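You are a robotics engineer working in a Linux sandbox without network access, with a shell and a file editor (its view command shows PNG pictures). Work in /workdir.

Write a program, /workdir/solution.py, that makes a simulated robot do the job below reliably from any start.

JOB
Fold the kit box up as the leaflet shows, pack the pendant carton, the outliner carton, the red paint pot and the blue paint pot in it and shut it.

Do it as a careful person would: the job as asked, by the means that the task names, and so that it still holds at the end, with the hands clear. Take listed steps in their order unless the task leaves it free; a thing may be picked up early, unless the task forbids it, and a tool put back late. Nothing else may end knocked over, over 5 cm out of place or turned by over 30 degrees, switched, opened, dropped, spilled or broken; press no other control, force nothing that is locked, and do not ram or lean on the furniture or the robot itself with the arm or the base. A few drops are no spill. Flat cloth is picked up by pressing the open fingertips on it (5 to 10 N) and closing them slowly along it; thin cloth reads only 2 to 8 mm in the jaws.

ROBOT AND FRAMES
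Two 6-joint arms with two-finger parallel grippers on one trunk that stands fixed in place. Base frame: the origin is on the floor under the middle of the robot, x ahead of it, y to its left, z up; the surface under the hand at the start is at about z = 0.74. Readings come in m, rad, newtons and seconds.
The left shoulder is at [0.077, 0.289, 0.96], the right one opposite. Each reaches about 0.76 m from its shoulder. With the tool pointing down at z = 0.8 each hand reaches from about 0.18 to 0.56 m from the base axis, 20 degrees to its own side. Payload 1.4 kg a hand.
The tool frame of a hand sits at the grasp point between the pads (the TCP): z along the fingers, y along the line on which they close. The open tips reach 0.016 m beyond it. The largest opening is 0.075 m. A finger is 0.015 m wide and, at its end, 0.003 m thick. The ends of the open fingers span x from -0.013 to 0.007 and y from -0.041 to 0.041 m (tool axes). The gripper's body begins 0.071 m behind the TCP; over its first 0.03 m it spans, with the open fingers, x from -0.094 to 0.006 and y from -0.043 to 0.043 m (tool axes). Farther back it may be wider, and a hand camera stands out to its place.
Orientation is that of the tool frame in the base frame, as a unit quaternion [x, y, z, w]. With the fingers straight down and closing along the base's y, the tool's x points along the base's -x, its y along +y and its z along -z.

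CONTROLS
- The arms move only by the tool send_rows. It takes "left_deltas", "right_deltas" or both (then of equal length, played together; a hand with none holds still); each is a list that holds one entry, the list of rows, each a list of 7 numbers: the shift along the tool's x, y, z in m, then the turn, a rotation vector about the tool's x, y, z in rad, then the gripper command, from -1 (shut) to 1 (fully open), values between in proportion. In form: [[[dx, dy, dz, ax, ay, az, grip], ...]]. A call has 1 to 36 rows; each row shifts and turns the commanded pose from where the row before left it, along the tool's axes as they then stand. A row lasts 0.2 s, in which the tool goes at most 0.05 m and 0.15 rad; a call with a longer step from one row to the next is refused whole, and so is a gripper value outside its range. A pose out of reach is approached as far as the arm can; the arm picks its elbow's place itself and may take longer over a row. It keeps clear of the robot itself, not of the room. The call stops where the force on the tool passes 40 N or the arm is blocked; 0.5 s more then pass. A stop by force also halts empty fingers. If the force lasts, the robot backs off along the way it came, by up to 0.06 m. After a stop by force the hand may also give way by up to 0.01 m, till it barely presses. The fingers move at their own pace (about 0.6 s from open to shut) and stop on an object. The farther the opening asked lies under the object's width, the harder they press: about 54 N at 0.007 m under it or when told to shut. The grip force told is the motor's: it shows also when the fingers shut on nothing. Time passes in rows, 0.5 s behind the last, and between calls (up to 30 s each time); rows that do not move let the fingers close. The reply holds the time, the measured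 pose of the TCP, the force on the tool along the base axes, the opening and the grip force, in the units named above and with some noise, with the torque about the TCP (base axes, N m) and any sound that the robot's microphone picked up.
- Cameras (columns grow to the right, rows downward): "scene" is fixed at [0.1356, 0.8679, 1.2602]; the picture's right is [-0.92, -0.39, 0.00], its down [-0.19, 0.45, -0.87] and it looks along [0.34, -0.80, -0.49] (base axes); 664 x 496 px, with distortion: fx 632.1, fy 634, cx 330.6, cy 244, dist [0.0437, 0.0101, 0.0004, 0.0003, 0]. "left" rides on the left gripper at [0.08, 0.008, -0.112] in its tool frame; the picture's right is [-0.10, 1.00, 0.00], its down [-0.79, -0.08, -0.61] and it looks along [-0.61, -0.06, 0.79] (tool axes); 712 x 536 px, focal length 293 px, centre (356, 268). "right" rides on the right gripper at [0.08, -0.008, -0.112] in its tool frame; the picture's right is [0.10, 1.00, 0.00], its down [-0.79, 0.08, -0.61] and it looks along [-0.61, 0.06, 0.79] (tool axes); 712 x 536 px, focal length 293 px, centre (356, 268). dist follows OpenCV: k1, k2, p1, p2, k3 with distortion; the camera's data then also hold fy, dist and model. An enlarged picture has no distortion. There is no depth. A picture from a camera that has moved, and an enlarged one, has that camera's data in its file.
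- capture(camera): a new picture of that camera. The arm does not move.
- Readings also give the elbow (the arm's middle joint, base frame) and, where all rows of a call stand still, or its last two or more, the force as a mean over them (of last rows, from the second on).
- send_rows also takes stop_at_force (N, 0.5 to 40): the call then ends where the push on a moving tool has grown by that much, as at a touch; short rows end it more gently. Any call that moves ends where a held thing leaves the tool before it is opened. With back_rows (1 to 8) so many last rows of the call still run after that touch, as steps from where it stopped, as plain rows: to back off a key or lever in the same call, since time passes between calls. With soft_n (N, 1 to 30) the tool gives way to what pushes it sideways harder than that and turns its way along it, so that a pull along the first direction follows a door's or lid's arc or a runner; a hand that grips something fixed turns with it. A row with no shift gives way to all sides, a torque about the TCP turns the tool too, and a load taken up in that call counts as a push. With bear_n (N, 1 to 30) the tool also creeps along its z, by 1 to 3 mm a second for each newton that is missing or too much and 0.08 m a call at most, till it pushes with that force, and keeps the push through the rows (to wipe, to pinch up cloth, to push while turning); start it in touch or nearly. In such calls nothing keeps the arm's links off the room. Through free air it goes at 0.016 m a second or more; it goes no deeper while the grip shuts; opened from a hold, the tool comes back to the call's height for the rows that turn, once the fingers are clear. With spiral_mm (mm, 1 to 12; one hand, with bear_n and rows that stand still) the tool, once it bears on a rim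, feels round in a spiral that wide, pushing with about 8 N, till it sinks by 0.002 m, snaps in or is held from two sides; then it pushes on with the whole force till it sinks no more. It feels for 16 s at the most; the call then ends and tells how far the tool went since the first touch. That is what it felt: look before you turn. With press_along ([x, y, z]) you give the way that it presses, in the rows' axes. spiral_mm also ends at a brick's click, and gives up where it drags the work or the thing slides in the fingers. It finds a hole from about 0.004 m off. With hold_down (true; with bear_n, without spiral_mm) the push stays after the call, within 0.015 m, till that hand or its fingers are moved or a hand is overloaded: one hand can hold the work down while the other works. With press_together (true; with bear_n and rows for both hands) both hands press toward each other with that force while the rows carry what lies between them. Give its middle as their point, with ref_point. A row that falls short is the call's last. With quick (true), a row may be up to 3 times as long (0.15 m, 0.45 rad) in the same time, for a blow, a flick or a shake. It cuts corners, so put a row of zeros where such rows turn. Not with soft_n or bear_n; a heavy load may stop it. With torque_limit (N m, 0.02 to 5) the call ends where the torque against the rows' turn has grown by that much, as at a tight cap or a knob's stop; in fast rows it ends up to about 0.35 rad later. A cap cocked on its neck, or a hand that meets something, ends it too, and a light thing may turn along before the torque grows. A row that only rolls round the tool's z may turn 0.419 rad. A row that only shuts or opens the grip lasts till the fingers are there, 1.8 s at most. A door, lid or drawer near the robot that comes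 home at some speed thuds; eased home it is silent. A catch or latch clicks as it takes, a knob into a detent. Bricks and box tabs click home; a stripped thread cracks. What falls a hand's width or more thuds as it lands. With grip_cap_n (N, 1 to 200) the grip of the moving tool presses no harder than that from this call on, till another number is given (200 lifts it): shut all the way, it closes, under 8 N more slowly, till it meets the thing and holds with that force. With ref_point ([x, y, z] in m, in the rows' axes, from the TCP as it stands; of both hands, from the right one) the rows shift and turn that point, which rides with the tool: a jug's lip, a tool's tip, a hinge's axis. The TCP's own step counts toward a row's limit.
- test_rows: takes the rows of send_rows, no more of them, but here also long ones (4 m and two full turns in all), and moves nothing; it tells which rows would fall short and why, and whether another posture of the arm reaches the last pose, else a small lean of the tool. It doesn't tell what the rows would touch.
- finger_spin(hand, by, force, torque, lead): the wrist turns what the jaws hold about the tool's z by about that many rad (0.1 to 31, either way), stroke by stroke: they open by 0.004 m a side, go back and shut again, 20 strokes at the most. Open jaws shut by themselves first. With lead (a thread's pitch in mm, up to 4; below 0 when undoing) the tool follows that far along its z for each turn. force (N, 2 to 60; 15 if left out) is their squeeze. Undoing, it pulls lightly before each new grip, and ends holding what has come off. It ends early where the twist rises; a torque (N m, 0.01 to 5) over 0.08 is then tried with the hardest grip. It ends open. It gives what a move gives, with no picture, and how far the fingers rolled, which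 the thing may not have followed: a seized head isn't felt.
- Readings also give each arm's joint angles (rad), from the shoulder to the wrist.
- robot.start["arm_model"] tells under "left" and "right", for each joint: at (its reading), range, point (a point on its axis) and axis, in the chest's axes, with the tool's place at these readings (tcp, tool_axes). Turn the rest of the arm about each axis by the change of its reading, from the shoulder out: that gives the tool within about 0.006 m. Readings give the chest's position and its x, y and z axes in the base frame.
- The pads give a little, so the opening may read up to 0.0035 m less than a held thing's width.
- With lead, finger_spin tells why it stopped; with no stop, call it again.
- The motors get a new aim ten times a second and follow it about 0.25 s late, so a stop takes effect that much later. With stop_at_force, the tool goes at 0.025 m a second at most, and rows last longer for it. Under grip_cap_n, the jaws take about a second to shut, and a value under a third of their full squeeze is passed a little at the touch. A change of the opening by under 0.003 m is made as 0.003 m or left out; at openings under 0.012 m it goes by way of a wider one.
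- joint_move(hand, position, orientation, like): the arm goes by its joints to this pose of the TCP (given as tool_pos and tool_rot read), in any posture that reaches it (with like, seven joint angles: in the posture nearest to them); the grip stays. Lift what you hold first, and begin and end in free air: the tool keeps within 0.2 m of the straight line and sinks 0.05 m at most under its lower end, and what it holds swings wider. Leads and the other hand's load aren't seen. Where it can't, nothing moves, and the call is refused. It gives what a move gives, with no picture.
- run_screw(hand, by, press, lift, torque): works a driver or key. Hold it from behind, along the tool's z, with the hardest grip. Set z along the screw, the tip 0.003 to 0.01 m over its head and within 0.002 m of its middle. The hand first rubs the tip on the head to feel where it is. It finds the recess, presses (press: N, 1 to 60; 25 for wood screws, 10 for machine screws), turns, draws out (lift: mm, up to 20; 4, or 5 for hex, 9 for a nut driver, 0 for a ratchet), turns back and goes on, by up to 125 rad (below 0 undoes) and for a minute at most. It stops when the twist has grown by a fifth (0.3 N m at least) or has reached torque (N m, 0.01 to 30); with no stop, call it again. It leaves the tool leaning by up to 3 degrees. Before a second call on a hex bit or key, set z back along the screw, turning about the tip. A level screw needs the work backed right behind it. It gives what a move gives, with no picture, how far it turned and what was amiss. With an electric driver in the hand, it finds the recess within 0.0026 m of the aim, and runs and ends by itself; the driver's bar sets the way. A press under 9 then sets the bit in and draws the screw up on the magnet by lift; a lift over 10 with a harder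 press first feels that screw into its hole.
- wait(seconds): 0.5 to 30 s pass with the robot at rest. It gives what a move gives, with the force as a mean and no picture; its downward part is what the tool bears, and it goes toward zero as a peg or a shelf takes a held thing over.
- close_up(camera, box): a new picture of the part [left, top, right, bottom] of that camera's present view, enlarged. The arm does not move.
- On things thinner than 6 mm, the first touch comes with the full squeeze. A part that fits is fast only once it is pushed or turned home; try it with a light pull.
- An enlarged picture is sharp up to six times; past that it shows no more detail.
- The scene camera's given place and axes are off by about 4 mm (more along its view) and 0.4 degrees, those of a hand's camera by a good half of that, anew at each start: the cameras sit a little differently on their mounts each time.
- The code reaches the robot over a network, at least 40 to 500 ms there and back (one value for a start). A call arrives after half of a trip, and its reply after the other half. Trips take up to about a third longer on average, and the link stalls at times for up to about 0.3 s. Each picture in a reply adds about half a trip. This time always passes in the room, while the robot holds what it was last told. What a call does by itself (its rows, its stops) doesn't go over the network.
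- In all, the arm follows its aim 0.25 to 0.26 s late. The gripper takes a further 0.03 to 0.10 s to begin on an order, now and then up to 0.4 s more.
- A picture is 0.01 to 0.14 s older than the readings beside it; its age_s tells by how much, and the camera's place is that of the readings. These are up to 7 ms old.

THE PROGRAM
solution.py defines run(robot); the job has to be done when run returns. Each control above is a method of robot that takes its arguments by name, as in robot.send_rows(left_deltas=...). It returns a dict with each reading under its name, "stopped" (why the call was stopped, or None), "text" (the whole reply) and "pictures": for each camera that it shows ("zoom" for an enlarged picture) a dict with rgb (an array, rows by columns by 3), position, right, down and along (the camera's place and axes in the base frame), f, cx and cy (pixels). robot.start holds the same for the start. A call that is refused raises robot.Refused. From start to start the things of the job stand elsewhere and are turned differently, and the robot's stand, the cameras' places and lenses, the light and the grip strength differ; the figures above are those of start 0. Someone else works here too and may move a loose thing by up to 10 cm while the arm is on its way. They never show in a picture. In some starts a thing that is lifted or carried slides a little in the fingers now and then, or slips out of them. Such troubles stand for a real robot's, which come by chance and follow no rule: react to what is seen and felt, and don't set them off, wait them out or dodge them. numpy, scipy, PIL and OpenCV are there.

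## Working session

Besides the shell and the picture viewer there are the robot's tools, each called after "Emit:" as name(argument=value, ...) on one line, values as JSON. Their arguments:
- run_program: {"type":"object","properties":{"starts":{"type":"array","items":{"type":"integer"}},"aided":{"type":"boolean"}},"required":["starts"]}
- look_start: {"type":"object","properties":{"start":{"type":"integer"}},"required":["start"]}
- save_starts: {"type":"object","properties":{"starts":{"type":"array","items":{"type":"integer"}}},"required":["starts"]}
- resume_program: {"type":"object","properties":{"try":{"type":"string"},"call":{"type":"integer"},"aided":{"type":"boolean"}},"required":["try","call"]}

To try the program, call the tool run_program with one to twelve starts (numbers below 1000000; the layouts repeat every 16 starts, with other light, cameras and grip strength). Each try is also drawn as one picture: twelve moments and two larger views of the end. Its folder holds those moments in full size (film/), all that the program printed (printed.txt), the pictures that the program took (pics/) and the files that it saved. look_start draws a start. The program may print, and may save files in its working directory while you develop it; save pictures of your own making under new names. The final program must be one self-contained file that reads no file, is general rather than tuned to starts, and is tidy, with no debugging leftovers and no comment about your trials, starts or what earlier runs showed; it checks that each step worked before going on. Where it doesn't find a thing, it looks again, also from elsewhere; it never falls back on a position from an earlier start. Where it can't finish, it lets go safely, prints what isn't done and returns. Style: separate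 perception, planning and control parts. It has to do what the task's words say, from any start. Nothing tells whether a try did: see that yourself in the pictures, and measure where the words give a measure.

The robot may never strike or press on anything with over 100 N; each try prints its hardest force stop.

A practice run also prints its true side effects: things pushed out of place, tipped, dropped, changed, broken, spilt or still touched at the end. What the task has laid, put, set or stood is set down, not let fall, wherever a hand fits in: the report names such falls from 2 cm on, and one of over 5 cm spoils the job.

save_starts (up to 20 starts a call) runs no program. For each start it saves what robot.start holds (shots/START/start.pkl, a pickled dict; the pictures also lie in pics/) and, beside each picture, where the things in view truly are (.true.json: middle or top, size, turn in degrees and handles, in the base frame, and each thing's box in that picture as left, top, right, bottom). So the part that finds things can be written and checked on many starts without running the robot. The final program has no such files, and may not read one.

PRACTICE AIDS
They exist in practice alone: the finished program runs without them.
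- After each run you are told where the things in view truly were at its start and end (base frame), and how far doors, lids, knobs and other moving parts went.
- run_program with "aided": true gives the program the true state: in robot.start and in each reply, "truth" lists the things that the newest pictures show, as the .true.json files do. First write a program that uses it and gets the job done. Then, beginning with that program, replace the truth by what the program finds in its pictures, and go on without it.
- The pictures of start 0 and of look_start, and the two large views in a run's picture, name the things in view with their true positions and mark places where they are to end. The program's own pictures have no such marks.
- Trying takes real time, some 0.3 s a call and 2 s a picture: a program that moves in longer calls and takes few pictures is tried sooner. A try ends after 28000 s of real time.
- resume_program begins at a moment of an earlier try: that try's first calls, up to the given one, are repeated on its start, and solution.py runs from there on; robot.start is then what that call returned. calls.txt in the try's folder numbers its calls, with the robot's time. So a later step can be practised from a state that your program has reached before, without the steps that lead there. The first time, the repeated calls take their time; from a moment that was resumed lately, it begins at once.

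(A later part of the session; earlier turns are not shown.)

```bash
cd /workdir && wc -l src/*.py dev/*.py sim.py t/*.py
```

```text
    82 src/a_geometry.py
   265 src/b_models.py
   354 src/d_planning.py
   304 src/e_control.py
    97 dev/aid.py
     2 dev/ana.py
    13 dev/e1.py
     8 dev/e10.py
    23 dev/e11.py
    13 dev/e12.py
     6 dev/e13.py
    17 dev/e14.py
    38 dev/e15.py
    38 dev/e16.py
    15 dev/e2.py
    23 dev/e3.py
    14 dev/e4.py
    20 dev/e5.py
    20 dev/e6.py
    34 dev/e7.py
    14 dev/e8.py
    14 dev/e9.py
    32 dev/kin.py
    82 dev/lib0.py
   150 dev/lib1.py
    93 dev/model.py
   111 sim.py
    12 t/a1.py
    23 t/a2.py
    36 t/fr.py
    14 t/s1.py
     3 t/t1.py
     9 t/t2.py
    10 t/t3.py
    10 t/t4.py
     4 t/t5.py
    16 t/t6.py
  2019 total
```

```bash
cd /workdir && cat src/a_geometry.py src/b_models.py
```

```text
"""Fold a mailer box from its flat blank, pack four things in it and shut it.

Lengths are in millimetres, forces in newtons, joint angles in radians, all other angles in degrees.
The parts: geometry, models (box, arm), perception, planning, control, and the job itself.
"""
import itertools
from dataclasses import dataclass, field, replace

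import cv2
import numpy as np
from scipy.spatial.transform import Rotation

# ======================================================================================
# Geometry
# ======================================================================================

X, Y, Z = np.eye(3)
DOWN = np.diag([-1.0, 1.0, -1.0])  # fingers down, closing along y


class Trouble(Exception):
    """A step of the job could not be done."""


def vec(*values):
    return np.array(values, float)


def unit(v):
    return v / np.linalg.norm(v, axis=-1, keepdims=True)


def sind(degrees):
    return np.sin(np.radians(degrees))


def cosd(degrees):
    return np.cos(np.radians(degrees))


def exp_rot(v):
    """Rotation matrices of rotation vectors, for any leading shape."""
    v = np.asarray(v, float)
    return Rotation.from_rotvec(v.reshape(-1, 3)).as_matrix().reshape(v.shape + (3,))


def log_rot(R):
    return Rotation.from_matrix(R.reshape(-1, 3, 3)).as_rotvec().reshape(R.shape[:-1])


def turn(axis, degrees):
    return exp_rot(np.radians(np.asarray(degrees, float))[..., None] * axis)


def apply(R, v):
    return np.einsum("...ij,...j->...i", R, v)


def transposed(R):
    return np.swapaxes(R, -1, -2)


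def tool_turn(yaw, lean_x=0.0, lean_y=0.0):
    """The tool pointing down, turned by yaw, its upper end leaning toward +x and +y."""
    return exp_rot(np.radians([-lean_y, lean_x, 0.0])) @ turn(Z, yaw) @ DOWN


def inside_polygon(polygon, points):
    a = np.asarray(polygon, float)
    b = np.roll(a, -1, 0)
    x, y = points[:, :1], points[:, 1:2]
    with np.errstate(divide="ignore", invalid="ignore"):
        crossing = (b[:, 0] - a[:, 0]) * (y - a[:, 1]) / (b[:, 1] - a[:, 1]) + a[:, 0]
    return (((a[:, 1] > y) != (b[:, 1] > y)) & (x < crossing)).sum(1) % 2 == 1


def block_distance(points, low, high):
    """Signed distance of points from an axis-aligned block."""
    out = np.maximum(low - points, points - high)
    return np.linalg.norm(np.maximum(out, 0), axis=-1) + np.minimum(out.max(-1), 0)


# ======================================================================================
# Model of the box
# ======================================================================================
# Box frame: origin on the table under the middle of the base, y toward the lid, z up.

CARD = 3.0  # thickness


@dataclass
class Panel:
    parent: str
    pivot: tuple  # a point of its crease, in the flat blank
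    axis: tuple  # direction of its crease
    outline: list


def mirrored(outline):
    return [(-x, y) for x, y in outline[::-1]]


def make_panels():
    def whole(half):
        return half + mirrored(half)

    panels = {
        "base": Panel("", (0, 0), (1, 0), whole([(76.5, -81.5), (76.5, 81.5)])),
        "front": Panel("base", (0, -81.5), (-1, 0), whole([(77.5, -134.5), (77.5, -81.5)])),
        "top": Panel("front", (0, -134.5), (-1, 0), whole([(73.5, -141.3), (73.5, -134.5)])),
        "inner": Panel("top", (0, -141.3), (-1, 0),
                       whole([(24, -191), (25.5, -194), (58, -194), (59.5, -191), (70.5, -191), (73.5, -141.3)])),
        "back": Panel("base", (0, 81.5), (1, 0), whole([(76.5, 81.5), (76.5, 134.5)])),
        "lid": Panel("back", (0, 134.5), (1, 0), whole([(72.3, 134.5), (72.3, 288)])),
        "flap": Panel("lid", (0, 288), (1, 0), whole([(67, 288), (56, 331)])),
    }
    side = [(76.5, -78.2), (129.5, -78.2), (129.5, 78.2), (76.5, 78.2)]
    ear = [(79.7, 78.2), (127.7, 78.2), (127.7, 119), (118, 137), (79.7, 137)]
    wing = [(72, 138.5), (81, 140), (90, 146), (99, 156), (108, 170), (117, 189), (117, 262), (72, 279)]
    for sign, mark, placed in ((1, "+", list), (-1, "-", mirrored)):
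        panels["side" + mark] = Panel("base", (76.5 * sign, 0), (0, -sign), placed(side))
        panels["back ear" + mark] = Panel("side" + mark, (0, 78.2), (1, 0), placed(ear))
        panels["front ear" + mark] = Panel("side" + mark, (0, -78.2), (-1, 0),
                                           placed([(x, -y) for x, y in ear[::-1]]))
        panels["wing" + mark] = Panel("lid", (72 * sign, 0), (0, -sign), placed(wing))
    return panels


PANELS = make_panels()


def family(name):
    """A panel and all that hang on it."""
    return [name] + [n for child, panel in PANELS.items() if panel.parent == name for n in family(child)]


def rest_angle(folded_to):
    """The angle that a crease springs back to after it was held for a while."""
    return 0.6 * folded_to


@dataclass
class Box:
    R: np.ndarray
    origin: np.ndarray
    angles: dict = field(default_factory=lambda: dict.fromkeys(PANELS, 0.0))

    def at(self, x, y, z):
        return self.origin + self.R @ vec(x, y, z)

    def local(self, points):
        return (points - self.origin) @ self.R

    def folded(self, angles):
        return replace(self, angles={**self.angles, **angles})

    @property
    def yaw(self):
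        return np.degrees(np.arctan2(self.R[1, 0], self.R[0, 0]))

    def moved(self, x, y, yaw):
        return replace(self, R=turn(Z, yaw), origin=vec(x, y, self.origin[2]))

    def toward(self, other, share):
        """The box on its way to the place of another."""
        x, y, _ = self.origin + share * (other.origin - self.origin)
        return self.moved(x, y, self.yaw + share * ((other.yaw - self.yaw + 180) % 360 - 180))

    def frames(self):
        """For each panel, the map (R, t) from the flat blank's mid-plane to the room."""
        frames = {"base": (self.R, self.at(0, 0, CARD / 2))}
        for name, panel in PANELS.items():
            if panel.parent:
                R, t = frames[panel.parent]
                fold, pivot = turn(vec(*panel.axis, 0), self.angles[name]), vec(*panel.pivot, 0)
                frames[name] = (R @ fold, R @ (pivot - fold @ pivot) + t)
        return frames

    def point(self, name, x, y, z=0.0):
        """Where a point of the flat blank is now."""
        R, t = self.frames()[name]
        return R @ vec(x, y, z) + t

    def crease(self, name):
        """A point of a panel's crease, its direction, the way out of the parent, the parent's normal."""
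        panel = PANELS[name]
        R, t = self.frames()[panel.parent]
        axis, normal = R @ vec(*panel.axis, 0), R[:, 2]
        return R @ vec(*panel.pivot, 0) + t, axis, np.cross(normal, axis), normal

    def distance(self, points, ignore=()):
        """Distance of points from the panels that are off the table."""
        nearest = np.full(points.shape[:-1], 999.0)
        for name, (R, t) in self.frames().items():
            outline = np.array(PANELS[name].outline, float)
            if name not in ignore and self.local(outline @ R[:, :2].T + t)[:, 2].max() > 2 * CARD:
                low, high = vec(*outline.min(0), -CARD / 2), vec(*outline.max(0), CARD / 2)
                nearest = np.minimum(nearest, block_distance((points - t) @ R, low, high))
        return nearest


# ======================================================================================
# Model of an arm
# ======================================================================================

HANDS = ("left", "right")
MOVING_JOINTS = [0, 1, 3, 4, 5, 6]  # the third of the seven readings never changes
STIFFNESS = vec(80, 80, 80, 10, 10, 10) * 1e3  # N mm / rad
DEAD_BAND = vec(0.007, 0.018, 0.013, 0.012, 0.011, 0.013)  # lag that the joints' friction causes
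WRIST_GIVE = vec(0, 0, 0, 12, 12, 0) * 1e-6  # rad / N mm that the motors do not read
MAX_OPENING = 75.0
TIP = vec(0, 0, 15.5)  # end of the shut fingers in the tool frame


def fingertip(side, opening, edge=0.0):
    """End of the pad of one finger (side +1 or -1) in the tool frame."""
    return TIP + vec(edge, side * opening / 2, 0)


def hand_spheres(opening):
    """Spheres (x, y, z, radius) in the tool frame that stand for the hand, the fingers' ends first."""
    spheres = []
    for height, thickness, back, count in ((1, 3, -6, 2), (12, 4.5, -17, 3), (25, 6, -30, 4), (42, 12, -50, 5),
                                           (58, 19, -70, 5), (70, 23, -85, 5)):
        radius = thickness / 2
        for x, side in itertools.product(np.linspace(6 - radius, back, count), (1, -1)):
            spheres.append((x, side * (opening / 2 + radius), TIP[2] - height, radius))
    spheres += [(x, y, -84, 20) for x in (-78, -44, -10) for y in (-26, 0, 26)]
    spheres += [(x, side * (opening / 2 + 10), -86, 16) for x in (-80, -8) for side in (1, -1)]
    spheres += [(-44, 0, z, 34) for z in (-115, -145, -178)] + [(-82, 0, -108, 20)]
    spheres += [(x, 0, -120, 12) for x in (10, 32, 54)] + [(86, 0, -114, 25)]
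    return np.array(spheres)


FINGER_ENDS = 10  # so many of the first spheres may touch the work


class Arm:
    """Kinematics in closed form, with this arm's own errors as far as they have been measured."""

    MOUNT, SHOULDER, UPPER, FOREARM, WRIST = vec(60, -300, 960), 20.0, 264.0, vec(-60, 245), 74.0
    TOOL = vec(44, 0, 166.3)
    ZERO_TURN = np.array([[1.0, 0, 0], [0, 0, 1], [0, -1, 0]])
    # joint offsets, tool offset, turn of the camera on its mount
    ERROR_SPREAD = np.r_[np.radians([1, 1, 1, 2.5, 2.5, 2.5]), 2, 2, 2, 0.005, 0.005, 0.005]

    def __init__(self, name, start):
        self.name = name
        self.mirror = vec(1, -1 if name == "left" else 1, 1)
        model = start["arm_model"][name]
        self.limits = np.array(model["range"])[MOVING_JOINTS].T
        self.limits[0, 2] = 0.45  # keeps the elbow bent
        self.start_joints = np.array(model["at"])[MOVING_JOINTS]
        self.errors = np.zeros(len(self.ERROR_SPREAD))
        p, R = self.pose(self.start_joints)
        picture = start["pictures"][name]
        self.lens = R.T @ (np.array(picture["position"]) * 1e3 - p)
        self.lens_turn = R.T @ camera_axes(picture)

    def chain(self, q):
        """Axes of the joints, a point on each, and the tool's pose, as the motors read them."""
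        q = np.asarray(q, float)
        R = exp_rot(q[..., :1] * Z)
        at = self.MOUNT + 0 * q[..., :3]
        axes, points = [R[..., 2]], [at]
        links = (self.SHOULDER * X, self.UPPER * Z, self.FOREARM[0] * X + self.FOREARM[1] * Z, self.WRIST * Z, 0 * X)
        for joint, (axis, link) in enumerate(zip((Y, Y, Y, X, Y), links), 1):
            at = at + R @ link
            axes.append(R @ axis)
            points.append(at)
            R = R @ exp_rot(q[..., joint, None] * axis)
        R = R @ self.ZERO_TURN
        m = self.mirror
        return (np.stack(axes, -2) * m * m[1], np.stack(points, -2) * m, (at + R @ self.TOOL) * m,
                R * np.outer(m, m))

    def pose(self, q):
        return self.chain(q)[2:]

    def joints(self, p, R):
        """Joint readings for a pose of the tool; nan where it is too far."""
        R = R * np.outer(self.mirror, self.mirror)
        wrist = p * self.mirror - R @ self.TOOL - self.MOUNT
        q1 = np.arctan2(wrist[..., 1], wrist[..., 0])
        Q = exp_rot(-q1[..., None] * Z) @ R @ self.ZERO_TURN.T
        q5 = np.arccos(np.clip(Q[..., 1, 1], -1, 1))
        q6 = np.arctan2(Q[..., 1, 0], -Q[..., 1, 2])
        pitch = np.arctan2(Q[..., 0, 1], Q[..., 2, 1]) % (2 * np.pi)
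        out = np.hypot(wrist[..., 0], wrist[..., 1]) - self.SHOULDER - self.WRIST * np.sin(pitch)
        up = wrist[..., 2] - self.WRIST * np.cos(pitch)
        forearm = np.linalg.norm(self.FOREARM)
        with np.errstate(invalid="ignore"):
            bend = np.arccos((out ** 2 + up ** 2 - self.UPPER ** 2 - forearm ** 2) / (2 * self.UPPER * forearm))
        q2 = np.arctan2(out, up) - np.arctan2(forearm * np.sin(bend), self.UPPER + forearm * np.cos(bend))
        q3 = bend - np.arctan2(*self.FOREARM)
        return np.stack([q1, q2, q3, pitch - q2 - q3, q5, q6], -1)

    def torques(self, q, force, point):
        """Joint torques with which a point of the tool exerts a force."""
        axes, points, p, R = self.chain(q)
        arms = (p + apply(R, point))[..., None, :] - points
        return (axes * np.cross(arms, np.asarray(force)[..., None, :])).sum(-1)

    def dead_band(self, q):
        """The lag from friction, which grows with the load on shoulder and elbow."""
        points = self.chain(q)[1]
        stretch = np.clip((np.linalg.norm((points[4] - points[0])[:2]) - 350) / 130, -1, 1)
        return DEAD_BAND * (1 + stretch * vec(0, 0.45, 0.3, 0, 0, 0))

    def misreading(self, q, errors):
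        return errors[:6] + WRIST_GIVE * self.torques(q, -9.0 * Z, vec(-44, 0, -100))

    def true_pose(self, q, errors=None):
        errors = self.errors if errors is None else errors
        p, R = self.pose(q + self.misreading(q, errors))
        return p + R @ errors[6:9], R

    def true_joints(self, p, R):
        """Joint readings at which the tool truly has this pose."""
        true = self.joints(p - R @ self.errors[6:9], R)
        known = np.nan_to_num(true)
        return true - self.misreading(known - self.errors[:6], self.errors)

    def camera_pose(self, q, errors=None):
        errors = self.errors if errors is None else errors
        p, R = self.true_pose(q, errors)
        return p + R @ self.lens, R @ exp_rot(errors[9:12]) @ self.lens_turn

    def margin(self, q):
        """Distance from the nearest joint limit; negative beyond it."""
        return np.nan_to_num(np.minimum(q - self.limits[0], self.limits[1] - q), nan=-9.0).min(-1)

    def spheres(self, q, opening):
        """Middles and radii of the spheres that stand for hand and arm."""
        axes, points, p, R = self.chain(np.nan_to_num(q) + self.errors[:6])
        hand = hand_spheres(opening)
        middles = [p[..., None, :] + hand[:, :3] @ transposed(R)]
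        elbow, wrist = points[..., 2:3, :], points[..., 3:4, :]
        middles.append(points[..., 4:5, :] - 62 * self.mirror[1] * axes[..., 4:5, :])
        middles.append(wrist + (elbow - wrist) * np.linspace(0, 1, 5)[:, None])
        return np.concatenate(middles, -2), np.r_[hand[:, 3], 42, 42, 40, 40, 40, 44]


def camera_axes(picture):
    return Rotation.from_matrix(np.array([picture["right"], picture["down"], picture["along"]]).T).as_matrix()
```

```bash
cd /workdir && cat src/d_planning.py
```

```text
# ======================================================================================
# Planning
# ======================================================================================

BEAM_FRONT, BEAM_TOP, SIDE_LIMIT = 168.0, 858.0, 480.0  # the robot's own body and the room's sides


@dataclass
class Goal:
    """Where a point of the tool is to go. What is None stays as it is."""
    p: np.ndarray = None
    R: np.ndarray = None
    tip: np.ndarray = None
    grip: float = None
    force: np.ndarray = field(default_factory=lambda: np.zeros(3))
    speed: float = 25.0  # mm a row
    dwell: float = 0.0  # seconds; a crease that is held for a while springs back less


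@dataclass
class Room:
    """What is known of the things around the robot."""
    box: Box = None
    items: dict = field(default_factory=dict)
    leaflet: np.ndarray = None  # spheres
    table_z: float = 740.0

    def clearance(self, middles, radii, ignore=(), others=None, working=True):
        """Least gap between spheres and the room. While working, the fingers' ends may touch."""
        first = FINGER_ENDS if working else 0
        middles, radii = middles[..., first:, :], radii[first:]
        gap = np.minimum(middles[..., 2] - self.table_z, SIDE_LIMIT - np.abs(middles[..., 1]))
        gap = np.minimum(gap, np.maximum(middles[..., 0] - BEAM_FRONT, middles[..., 2] - BEAM_TOP) + 10)
        if self.box is not None:
            gap = np.minimum(gap, self.box.distance(middles, ignore))
        for name, item in self.items.items():
            if name not in ignore:
                gap = np.minimum(gap, item.distance(middles))
        for spheres in (others, self.leaflet):
            if spheres is not None:
                gap = np.minimum(gap, sphere_distance(middles, spheres))
        return (gap - radii).min(-1)


def sphere_distance(points, spheres):
    flat = points.reshape(-1, 3).astype(np.float32) - 500
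    middles = spheres[:, :3].astype(np.float32) - 500
    nearest = np.empty(len(flat))
    for i in range(0, len(flat), 4000):
        part = flat[i:i + 4000]
        squared = (part ** 2).sum(1)[:, None] + (middles ** 2).sum(1) - 2 * part @ middles.T
        nearest[i:i + 4000] = (np.sqrt(np.maximum(squared, 0)) - spheres[:, 3]).min(1)
    return nearest.reshape(points.shape[:-1])


def ease(arm, room, p, R, tip, opening, force=None, **around):
    """How freely an arm takes poses: 1 with room to spare, below 0 where it cannot."""
    q = arm.true_joints(p - apply(R, tip), R)
    margin = arm.margin(q)
    reached = margin > 0
    score = np.minimum(margin / 0.2, 1.0)
    if reached.any():
        middles, radii = arm.spheres(q[reached], opening)
        gap = room.clearance(middles, radii, **around)
        if force is not None:
            pressing = q[reached] + arm.torques(q[reached], force, np.broadcast_to(tip, q.shape[:-1] + (3,))[reached]) / STIFFNESS
            middles = arm.spheres(pressing, opening)[0]
            beam = np.maximum(middles[..., 0] - BEAM_FRONT, middles[..., 2] - BEAM_TOP) - radii
            gap = np.minimum(gap, np.minimum(beam.min(-1) + 10, arm.margin(pressing) * 100))
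            bent = pressing - q[reached]  # the robot stops when a joint is too far behind
            gap = np.minimum(gap, (0.42 - np.hypot(bent[:, 1:4].sum(1), bent[:, 4])) * 120)
        score[reached] = np.minimum(score[reached], gap / 12.0)
    return score


def plan_route(arm, room, start, end, opening, **around):
    """Joint angles through which the arm gets from start to end in free air."""
    def gaps(a, b, count):
        q = a[..., None, :] + (b - a)[..., None, :] * np.linspace(0, 1, count)[:, None]
        return room.clearance(*arm.spheres(q, opening), working=False, **around)

    ends = gaps(start, end, 2)
    wanted = np.minimum(30.0, np.minimum(ends[0] - 2 + np.arange(24) * 4.0, ends[1] - 2 + np.arange(24)[::-1] * 4.0))
    if (gaps(start, end, 24) >= wanted).all():
        return [end]
    random = np.random.default_rng(0)
    vias = start + (end - start) * random.uniform(0, 1, (150, 1))
    vias += random.normal(0, 1, (150, 6)) * vec(0.3, 0.3, 0.3, 0.3, 0.3, 0.4) * random.uniform(0.3, 1.5, (150, 1))
    vias = vias[arm.margin(vias) > 0.1]
    along = np.concatenate([gaps(start + 0 * vias, vias, 12), gaps(vias, end + 0 * vias, 12)], 1)
    length = np.linalg.norm(vias - start, axis=1) + np.linalg.norm(vias - end, axis=1)
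    shortfall = np.maximum(wanted - along, 0).max(1)
    return [vias[np.argmin(shortfall + 3 * length)], end]


# --- Folding a panel that lies on the table, with one hand -----------------------------

PRESS = 24.0  # holds the blank on the table


@dataclass
class Lever:
    """One finger stands on the parent panel; the other takes the panel's edge, and the hand rolls."""
    hand: str
    foot: np.ndarray  # where that finger stands
    axis: np.ndarray
    out: np.ndarray
    side: int  # the finger that stands
    lean: float  # along the crease
    most: float = 0.0  # largest roll

    def turn(self, roll):
        y = -self.side * self.out
        upright = np.stack([np.cross(y, -Z), y, -Z], 1)
        return turn(self.axis, roll) @ turn(self.out, self.lean) @ upright

    def tip(self, opening):
        return fingertip(self.side, opening, -6.0 * np.sign(round(self.turn(0)[2, 0], 2)))


def plan_lever(arms, room, name, places, inset, rolls, others):
    """The best way to lever a panel up; places are offsets along its crease."""
    pivot, axis, out, _ = room.box.crease(name)
    axis, out = unit(axis * (1, 1, 0)), unit(out * (1, 1, 0))
    along = room.box.R[:, :2] @ np.abs(PANELS[name].axis)
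    best, best_score = None, -np.inf
    for hand, arm in arms.items():
        levers = [Lever(hand, pivot + CARD / 2 * Z + place * along - inset * out, axis, out, side, lean)
                  for place, side, lean in itertools.product(places, (1, -1), (-30, -20, -10, 0, 10, 20, 30))]
        feet = np.array([lever.foot for lever in levers])

        def score(roll, opening, height=0.0):
            return ease(arm, room, feet + height * Z, np.array([lever.turn(roll) for lever in levers]),
                        np.array([lever.tip(opening) for lever in levers]), opening,
                        None if height else -PRESS * Z, ignore=family(name), others=others[hand])

        flat = np.minimum(score(-4, MAX_OPENING), score(-4, MAX_OPENING, 45))
        for roll, worth in rolls.items():
            total = np.minimum(flat, np.minimum(score(roll, 62), score(roll, 20)))
            total = np.where(total > 0.3, total + worth - 0.004 * np.abs([lever.lean for lever in levers]), total - 9)
            if total.max() > best_score:
                best, best_score = replace(levers[total.argmax()], most=roll), total.max()
    return best, best_score


# --- Folding with two hands: one holds the blank down, the other pushes ------------------

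HOLD = 26.0
STANDOFF = 45.0


@dataclass
class Push:
    hand: str
    path: list  # goals; their forces are the expected ones
    holder: Goal
    score: float


def rate_paths(arm, room, paths, **around):
    """For paths of equal length, the ease of the hardest pose of each."""
    score = np.ones(len(paths))
    for goals in zip(*paths):
        alive = np.flatnonzero(score > 0)
        if len(alive):
            p, R, tip = (np.array([getattr(goals[i], key) for i in alive]) for key in ("p", "R", "tip"))
            score[alive] = np.minimum(score[alive], ease(arm, room, p, R, tip, goals[0].grip, **around))
    return score


def swept_spheres(arm, path):
    return np.concatenate([np.column_stack(arm.spheres(arm.true_joints(goal.p - goal.R @ goal.tip, goal.R), goal.grip))
                           for goal in path])


def downward_turns(yaw_step=30, leans=(-35, -18, 0, 18, 35)):
    """Orientations of a tool that points down, and how far each leans."""
    grid = [(yaw, x, y) for yaw in range(-150, 151, yaw_step) for x in leans for y in leans if np.hypot(x, y) < 40]
    return np.array([tool_turn(*each) for each in grid]), np.array([np.hypot(x, y) for _, x, y in grid])


def lowest_tip(R):
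    """The corner of the shut fingers that meets a level surface."""
    return TIP - 6.0 * np.clip(R[..., 2, :1] / 0.05, -1, 1) * X


def plan_push(arms, room, paths, costs, places, ignore):
    """Chooses the pushing hand, one of the paths, and where and how the other hand holds."""
    turns, leans = downward_turns()
    feet, R = np.repeat(places, len(turns), 0), np.tile(turns, (len(places), 1, 1))
    hold_costs = 0.004 * np.tile(leans, len(places)) + 0.02 * np.repeat(np.arange(len(places)), len(turns))
    best = Push("", [], Goal(), -np.inf)
    for hand, other in (HANDS, HANDS[::-1]):
        pushing = rate_paths(arms[hand], room, paths, ignore=ignore)
        if pushing.max() < 0.2:
            continue
        holding = np.minimum(ease(arms[other], room, feet, R, lowest_tip(R), 0, -HOLD * Z),
                             ease(arms[other], room, feet + STANDOFF * Z, R, lowest_tip(R), 0))
        holds = np.argsort(hold_costs - holding)[:min(250, (holding > 0.2).sum())]
        middles, radii = arms[other].spheres(arms[other].true_joints(feet - apply(R, lowest_tip(R)), R)[holds], 0)
        for i in np.argsort(costs - pushing)[:8] if len(holds) else ():
            gap = (sphere_distance(middles, swept_spheres(arms[hand], paths[i])) - radii).min(-1)
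            total = np.minimum(np.minimum(holding[holds], pushing[i]), (gap - 5) / 25) - hold_costs[holds] - costs[i]
            if total.max() > best.score:
                j = holds[total.argmax()]
                best = Push(hand, paths[i], Goal(feet[j], R[j], lowest_tip(R[j])), total.max())
    return best


def overhang(turns, direction):
    """How far the shut fingers, 45 mm up, are ahead of their tips when they move in a direction."""
    way = transposed(turns) @ direction
    ends, shaft = (np.array([(x, y, z) for x in (6, back) for y in (half, -half)])
                   for back, half, z in ((-7, 3, TIP[2]), (-49, 13, TIP[2] - 45)))
    return (way @ shaft.T).max(1) - (way @ ends.T).max(1)


def finger_paths(way, inward, trailing):
    """A way of the shut fingers in each fit orientation; going inward, their shafts should trail."""
    turns, leans = downward_turns(15, (-30, -20, -10, 0, 10, 20, 30))
    pushes = [unit(goal.force * (1, 1, 0)) for goal in way if goal.force[:2].any()]
    worst = np.max([overhang(turns, push) for push in pushes], 0)
    shortfall = np.maximum(overhang(turns, inward) + trailing, 0)
    costs = 0.004 * leans + 0.01 * np.maximum(worst - 10, 0) + 0.02 * shortfall
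    chosen = (worst < 36) & (shortfall < 28)
    return [[replace(goal, R=R, tip=TIP, grip=0.0) for goal in way] for R in turns[chosen]], costs[chosen]


def plan_ear(arms, room, name):
    """A fingertip lifts the side by its ear and sweeps round the ear's crease. At the front, where
    the ear has to stay square, it folds farther, waits, and then rights the side again."""
    box, side, end = room.box, 1 if name[-1] == "+" else -1, 1 if name.startswith("back") else -1
    slope = box.angles["side" + name[-1]]
    edge, low = 76.5 + 53 * cosd(slope), 10

    def goal(x, y, z, force=(0, 0, 0), dwell=0.0):
        return Goal(box.at(side * x, end * y, z), force=box.R @ (vec(*force) * (side, end, 1)), dwell=dwell)

    def sweep(angle, push=1.0, dwell=0.0):
        return goal(80 - 39 * sind(angle) + 5 * cosd(angle), 78 + 36 * cosd(angle) + 5 * sind(angle),
                    min(10 + angle / 8, 20), (-push * cosd(angle), -push * sind(angle), 0), dwell)

    way = [goal(edge + 22, 118, 85), goal(edge + 22, 118, low), goal(edge + 6, 118, low),
           goal(82, 118, 10, (-0.7, 0, 0.5))] + [sweep(angle) for angle in (25, 50, 75, 100, 120, 135)]
    if end < 0:
        way += [sweep(152, dwell=12), sweep(120, 0)]
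    way += [goal(36, 78, 20), goal(30, 92, 45), goal(30, 92, 100)]
    paths, costs = finger_paths(way, -side * box.R[:, 0], 10)
    if end < 0:
        righting = [goal(116, 60, 100), goal(116, 60, 42), goal(95, 60, 42), goal(80, 60, 42, (-1.2, 0, 0)),
                    goal(102, 60, 46), goal(102, 60, 100)]
        paths = [path + [replace(path[0], p=each.p, force=each.force) for each in righting] for path in paths]
    places = [box.at(x, end * y, CARD) for y in (-40, -70, -108) for x in (0, -side * 35, side * 35)]
    return plan_push(arms, room, paths, costs, np.array(places), [name])


def plan_fold(arms, room, name, depth, place, last, dwell, places):
    """A fingertip takes the raised edge of a panel whose parent lies on the table, and pushes it over."""
    pivot, _, out, _ = room.box.crease(name)
    pivot = pivot + place * room.box.R[:, :2] @ np.abs(PANELS[name].axis)
    first = room.box.angles[name]

    def tip(angle):
        under = np.clip((100 - angle) / 30, 0, 1)  # the edge rests on the finger's shaft, later the tip on the face
        radius = depth - 13 * (1 - under)
        return (pivot + (radius * cosd(angle) + 4 * sind(angle)) * out
                + max(radius * sind(angle) - 2 * cosd(angle) * (1 - under) - 14 * under, 2) * Z)

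    start = tip(first) + 16 * out - min(6, (tip(first) - pivot)[2] - 2) * Z
    way = [Goal(start * (1, 1, 0) + (pivot[2] + depth + 35) * Z), Goal(start)]
    for angle in np.linspace(first, last, int((last - first) / 17) + 2)[1:]:
        way.append(Goal(tip(angle), force=min(4.0, 1 + (angle - first) / 15) * (cosd(angle) * Z - sind(angle) * out)))
    way[-1].dwell, back = dwell, rest_angle(last)
    way += [Goal(tip((last + back) / 2)), Goal(tip(back) + 14 * out), Goal(tip(back) + 18 * out + 55 * Z)]
    paths, costs = finger_paths(way, -out, np.clip(50 - first, -10, 25))
    return plan_push(arms, room, paths, costs, np.array([room.box.at(x, y, CARD) for x, y in places]), family(name))


def plan_across(arms, room, way, places, ignore):
    """Plans a way in the box's middle plane with the jaws closing along it. A row of the way holds y, z,
    the lean toward +y, the opening, the finger that is meant (+1, -1, 0 for their middle), the force
    along y and z, and the dwell."""
    box, variants = room.box, list(itertools.product((1, -1), (-20, -10, 0, 10, 20)))
    paths = [[Goal(box.at(0, y, z), box.R @ tool_turn(90 - 90 * side, aside, lean), fingertip(side * finger, opening),
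                   opening, box.R @ vec(0, along, upward), dwell=dwell)
              for y, z, lean, opening, finger, along, upward, dwell in way] for side, aside in variants]
    return plan_push(arms, room, paths, np.array([0.006 * abs(aside) for _, aside in variants]),
                     np.array([box.at(x, y, CARD) for x, y in places]), ignore)


def on_inner_wall(wall, slope, reach, above=0.0):
    """y and z of a point of the inner wall, with the front wall and the inner wall at these slopes."""
    return (-81.5 - 59.8 * cosd(wall) - reach * cosd(slope) - above * sind(slope),
            CARD / 2 + 59.8 * sind(wall) + reach * sind(slope) - above * cosd(slope))


FRONT_PARTS = family("front") + ["front ear+", "front ear-"]


def plan_raise(arms, room):
    """The jaws take the inner wall and lift the front wall by it."""
    first = room.box.angles["top"] + room.box.angles["inner"]

    def row(wall, slope, reach, opening, force=0.0, dwell=0.0):
        return (*on_inner_wall(wall, slope, reach), slope - 90, opening, 0, force * sind(wall), force * cosd(wall), dwell)

    edge, height = on_inner_wall(0, min(first, 60), 50)
    low = max(height - 24, 6)
    way = [(edge - 22, z, -30, 62, -1, 0, 0, 0) for z in (70, low)] + [(edge + 2, low, -30, 48, -1, 0, 0, 0)]
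    way += [row(0, 60, 22, 24, 0.1), row(0, 60, 22, 0, 0.1), row(2, 90, 22, 0, 0.1, 7)]
    way += [row(wall, 90 + wall * 0.25, 22, 0, 3) for wall in (15, 30, 45, 60)]
    way += [row(72, 108, 22, 0, 2.5, 7), row(44, 95, 22, 0), row(44, 95, 22, 44), row(44, 95, 80, 44)]
    return plan_across(arms, room, way, [(x, y) for y in (25, 42, 55) for x in (0, -30, 30)], FRONT_PARTS)


def plan_roll(arms, room):
    """One finger pushes the front wall upright and rolls the inner wall over; then the jaws pinch both."""
    wall, knee = room.box.angles["front"], room.box.angles["top"] + room.box.angles["inner"]

    def row(wall, knee, opening, force, above=3.0):
        slope = wall + knee
        return (*on_inner_wall(wall, slope, 36, above), np.interp(slope, (190, 250), (-20, -2)), opening, 1,
                force * np.interp(slope, (100, 180, 240), (1, 0, -0.3)), force * np.interp(slope, (100, 160), (0, -1)), 0)

    y, z, *rest = start = row(wall, knee, 55, 0, 18)
    way = [(y, z + 45, *rest), start, row(wall + 12, knee + 2, 55, 1), row(70, knee + 2, 55, 1.5),
           row(85, knee + 2, 55, 2), row(91, knee + 8, 55, 2.5), row(91, 75, 55, 2.5), row(91, 92, 55, 3.5),
           row(91, 112, 52, 4), row(90, 135, 46, 4), row(88, 155, 38, 4)]
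    way += [(-78, 15, -2, 24, 0, 0, 0, 0), (-78, 15, -2, 0, 0, 0, 0, 0)]
    return plan_across(arms, room, way, [(x, y) for y in (65, 108, 160) for x in (0, -35, 35)], FRONT_PARTS)


def plan_carry(arms, room, name, target):
    """The best way to pinch a raised side and slide the box to the target."""
    box, sign = room.box, 1 if name[-1] == "+" else -1
    slope = np.clip(box.angles[name], 62, 90)
    paths, costs = [], []
    for place, flip, aside in itertools.product((-45, 0, 45), (90, -90), (-25, -12, 0, 12, 25)):
        R = turn(Y, sign * (90 - slope)) @ turn(X, aside) @ tool_turn(flip)

        def goal(share, reach, opening):
            at = box.toward(target, share)
            return Goal(at.at(sign * (76.5 + reach * cosd(slope)), place, 2.5 + reach * sind(slope)), at.R @ R, TIP,
                        opening, speed=12)

        paths.append([goal(0, 90, 50), goal(0, 26, 50), goal(0, 26, 0), goal(0, 26, 0)]
                     + [goal(share, 26, 0) for share in np.linspace(0, 1, 7)[1:]] + [goal(1, 26, 50), goal(1, 90, 50)])
        costs.append(0.004 * abs(aside))
    plans = []
    for hand, arm in arms.items():
        scores = np.minimum(rate_paths(arm, room, [path[:3] for path in paths], ignore=family(name)),
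                            rate_paths(arm, replace(room, box=None), paths)) - costs
        plans.append(Push(hand, paths[scores.argmax()], None, scores.max()))
    return max(plans, key=lambda plan: plan.score)
```

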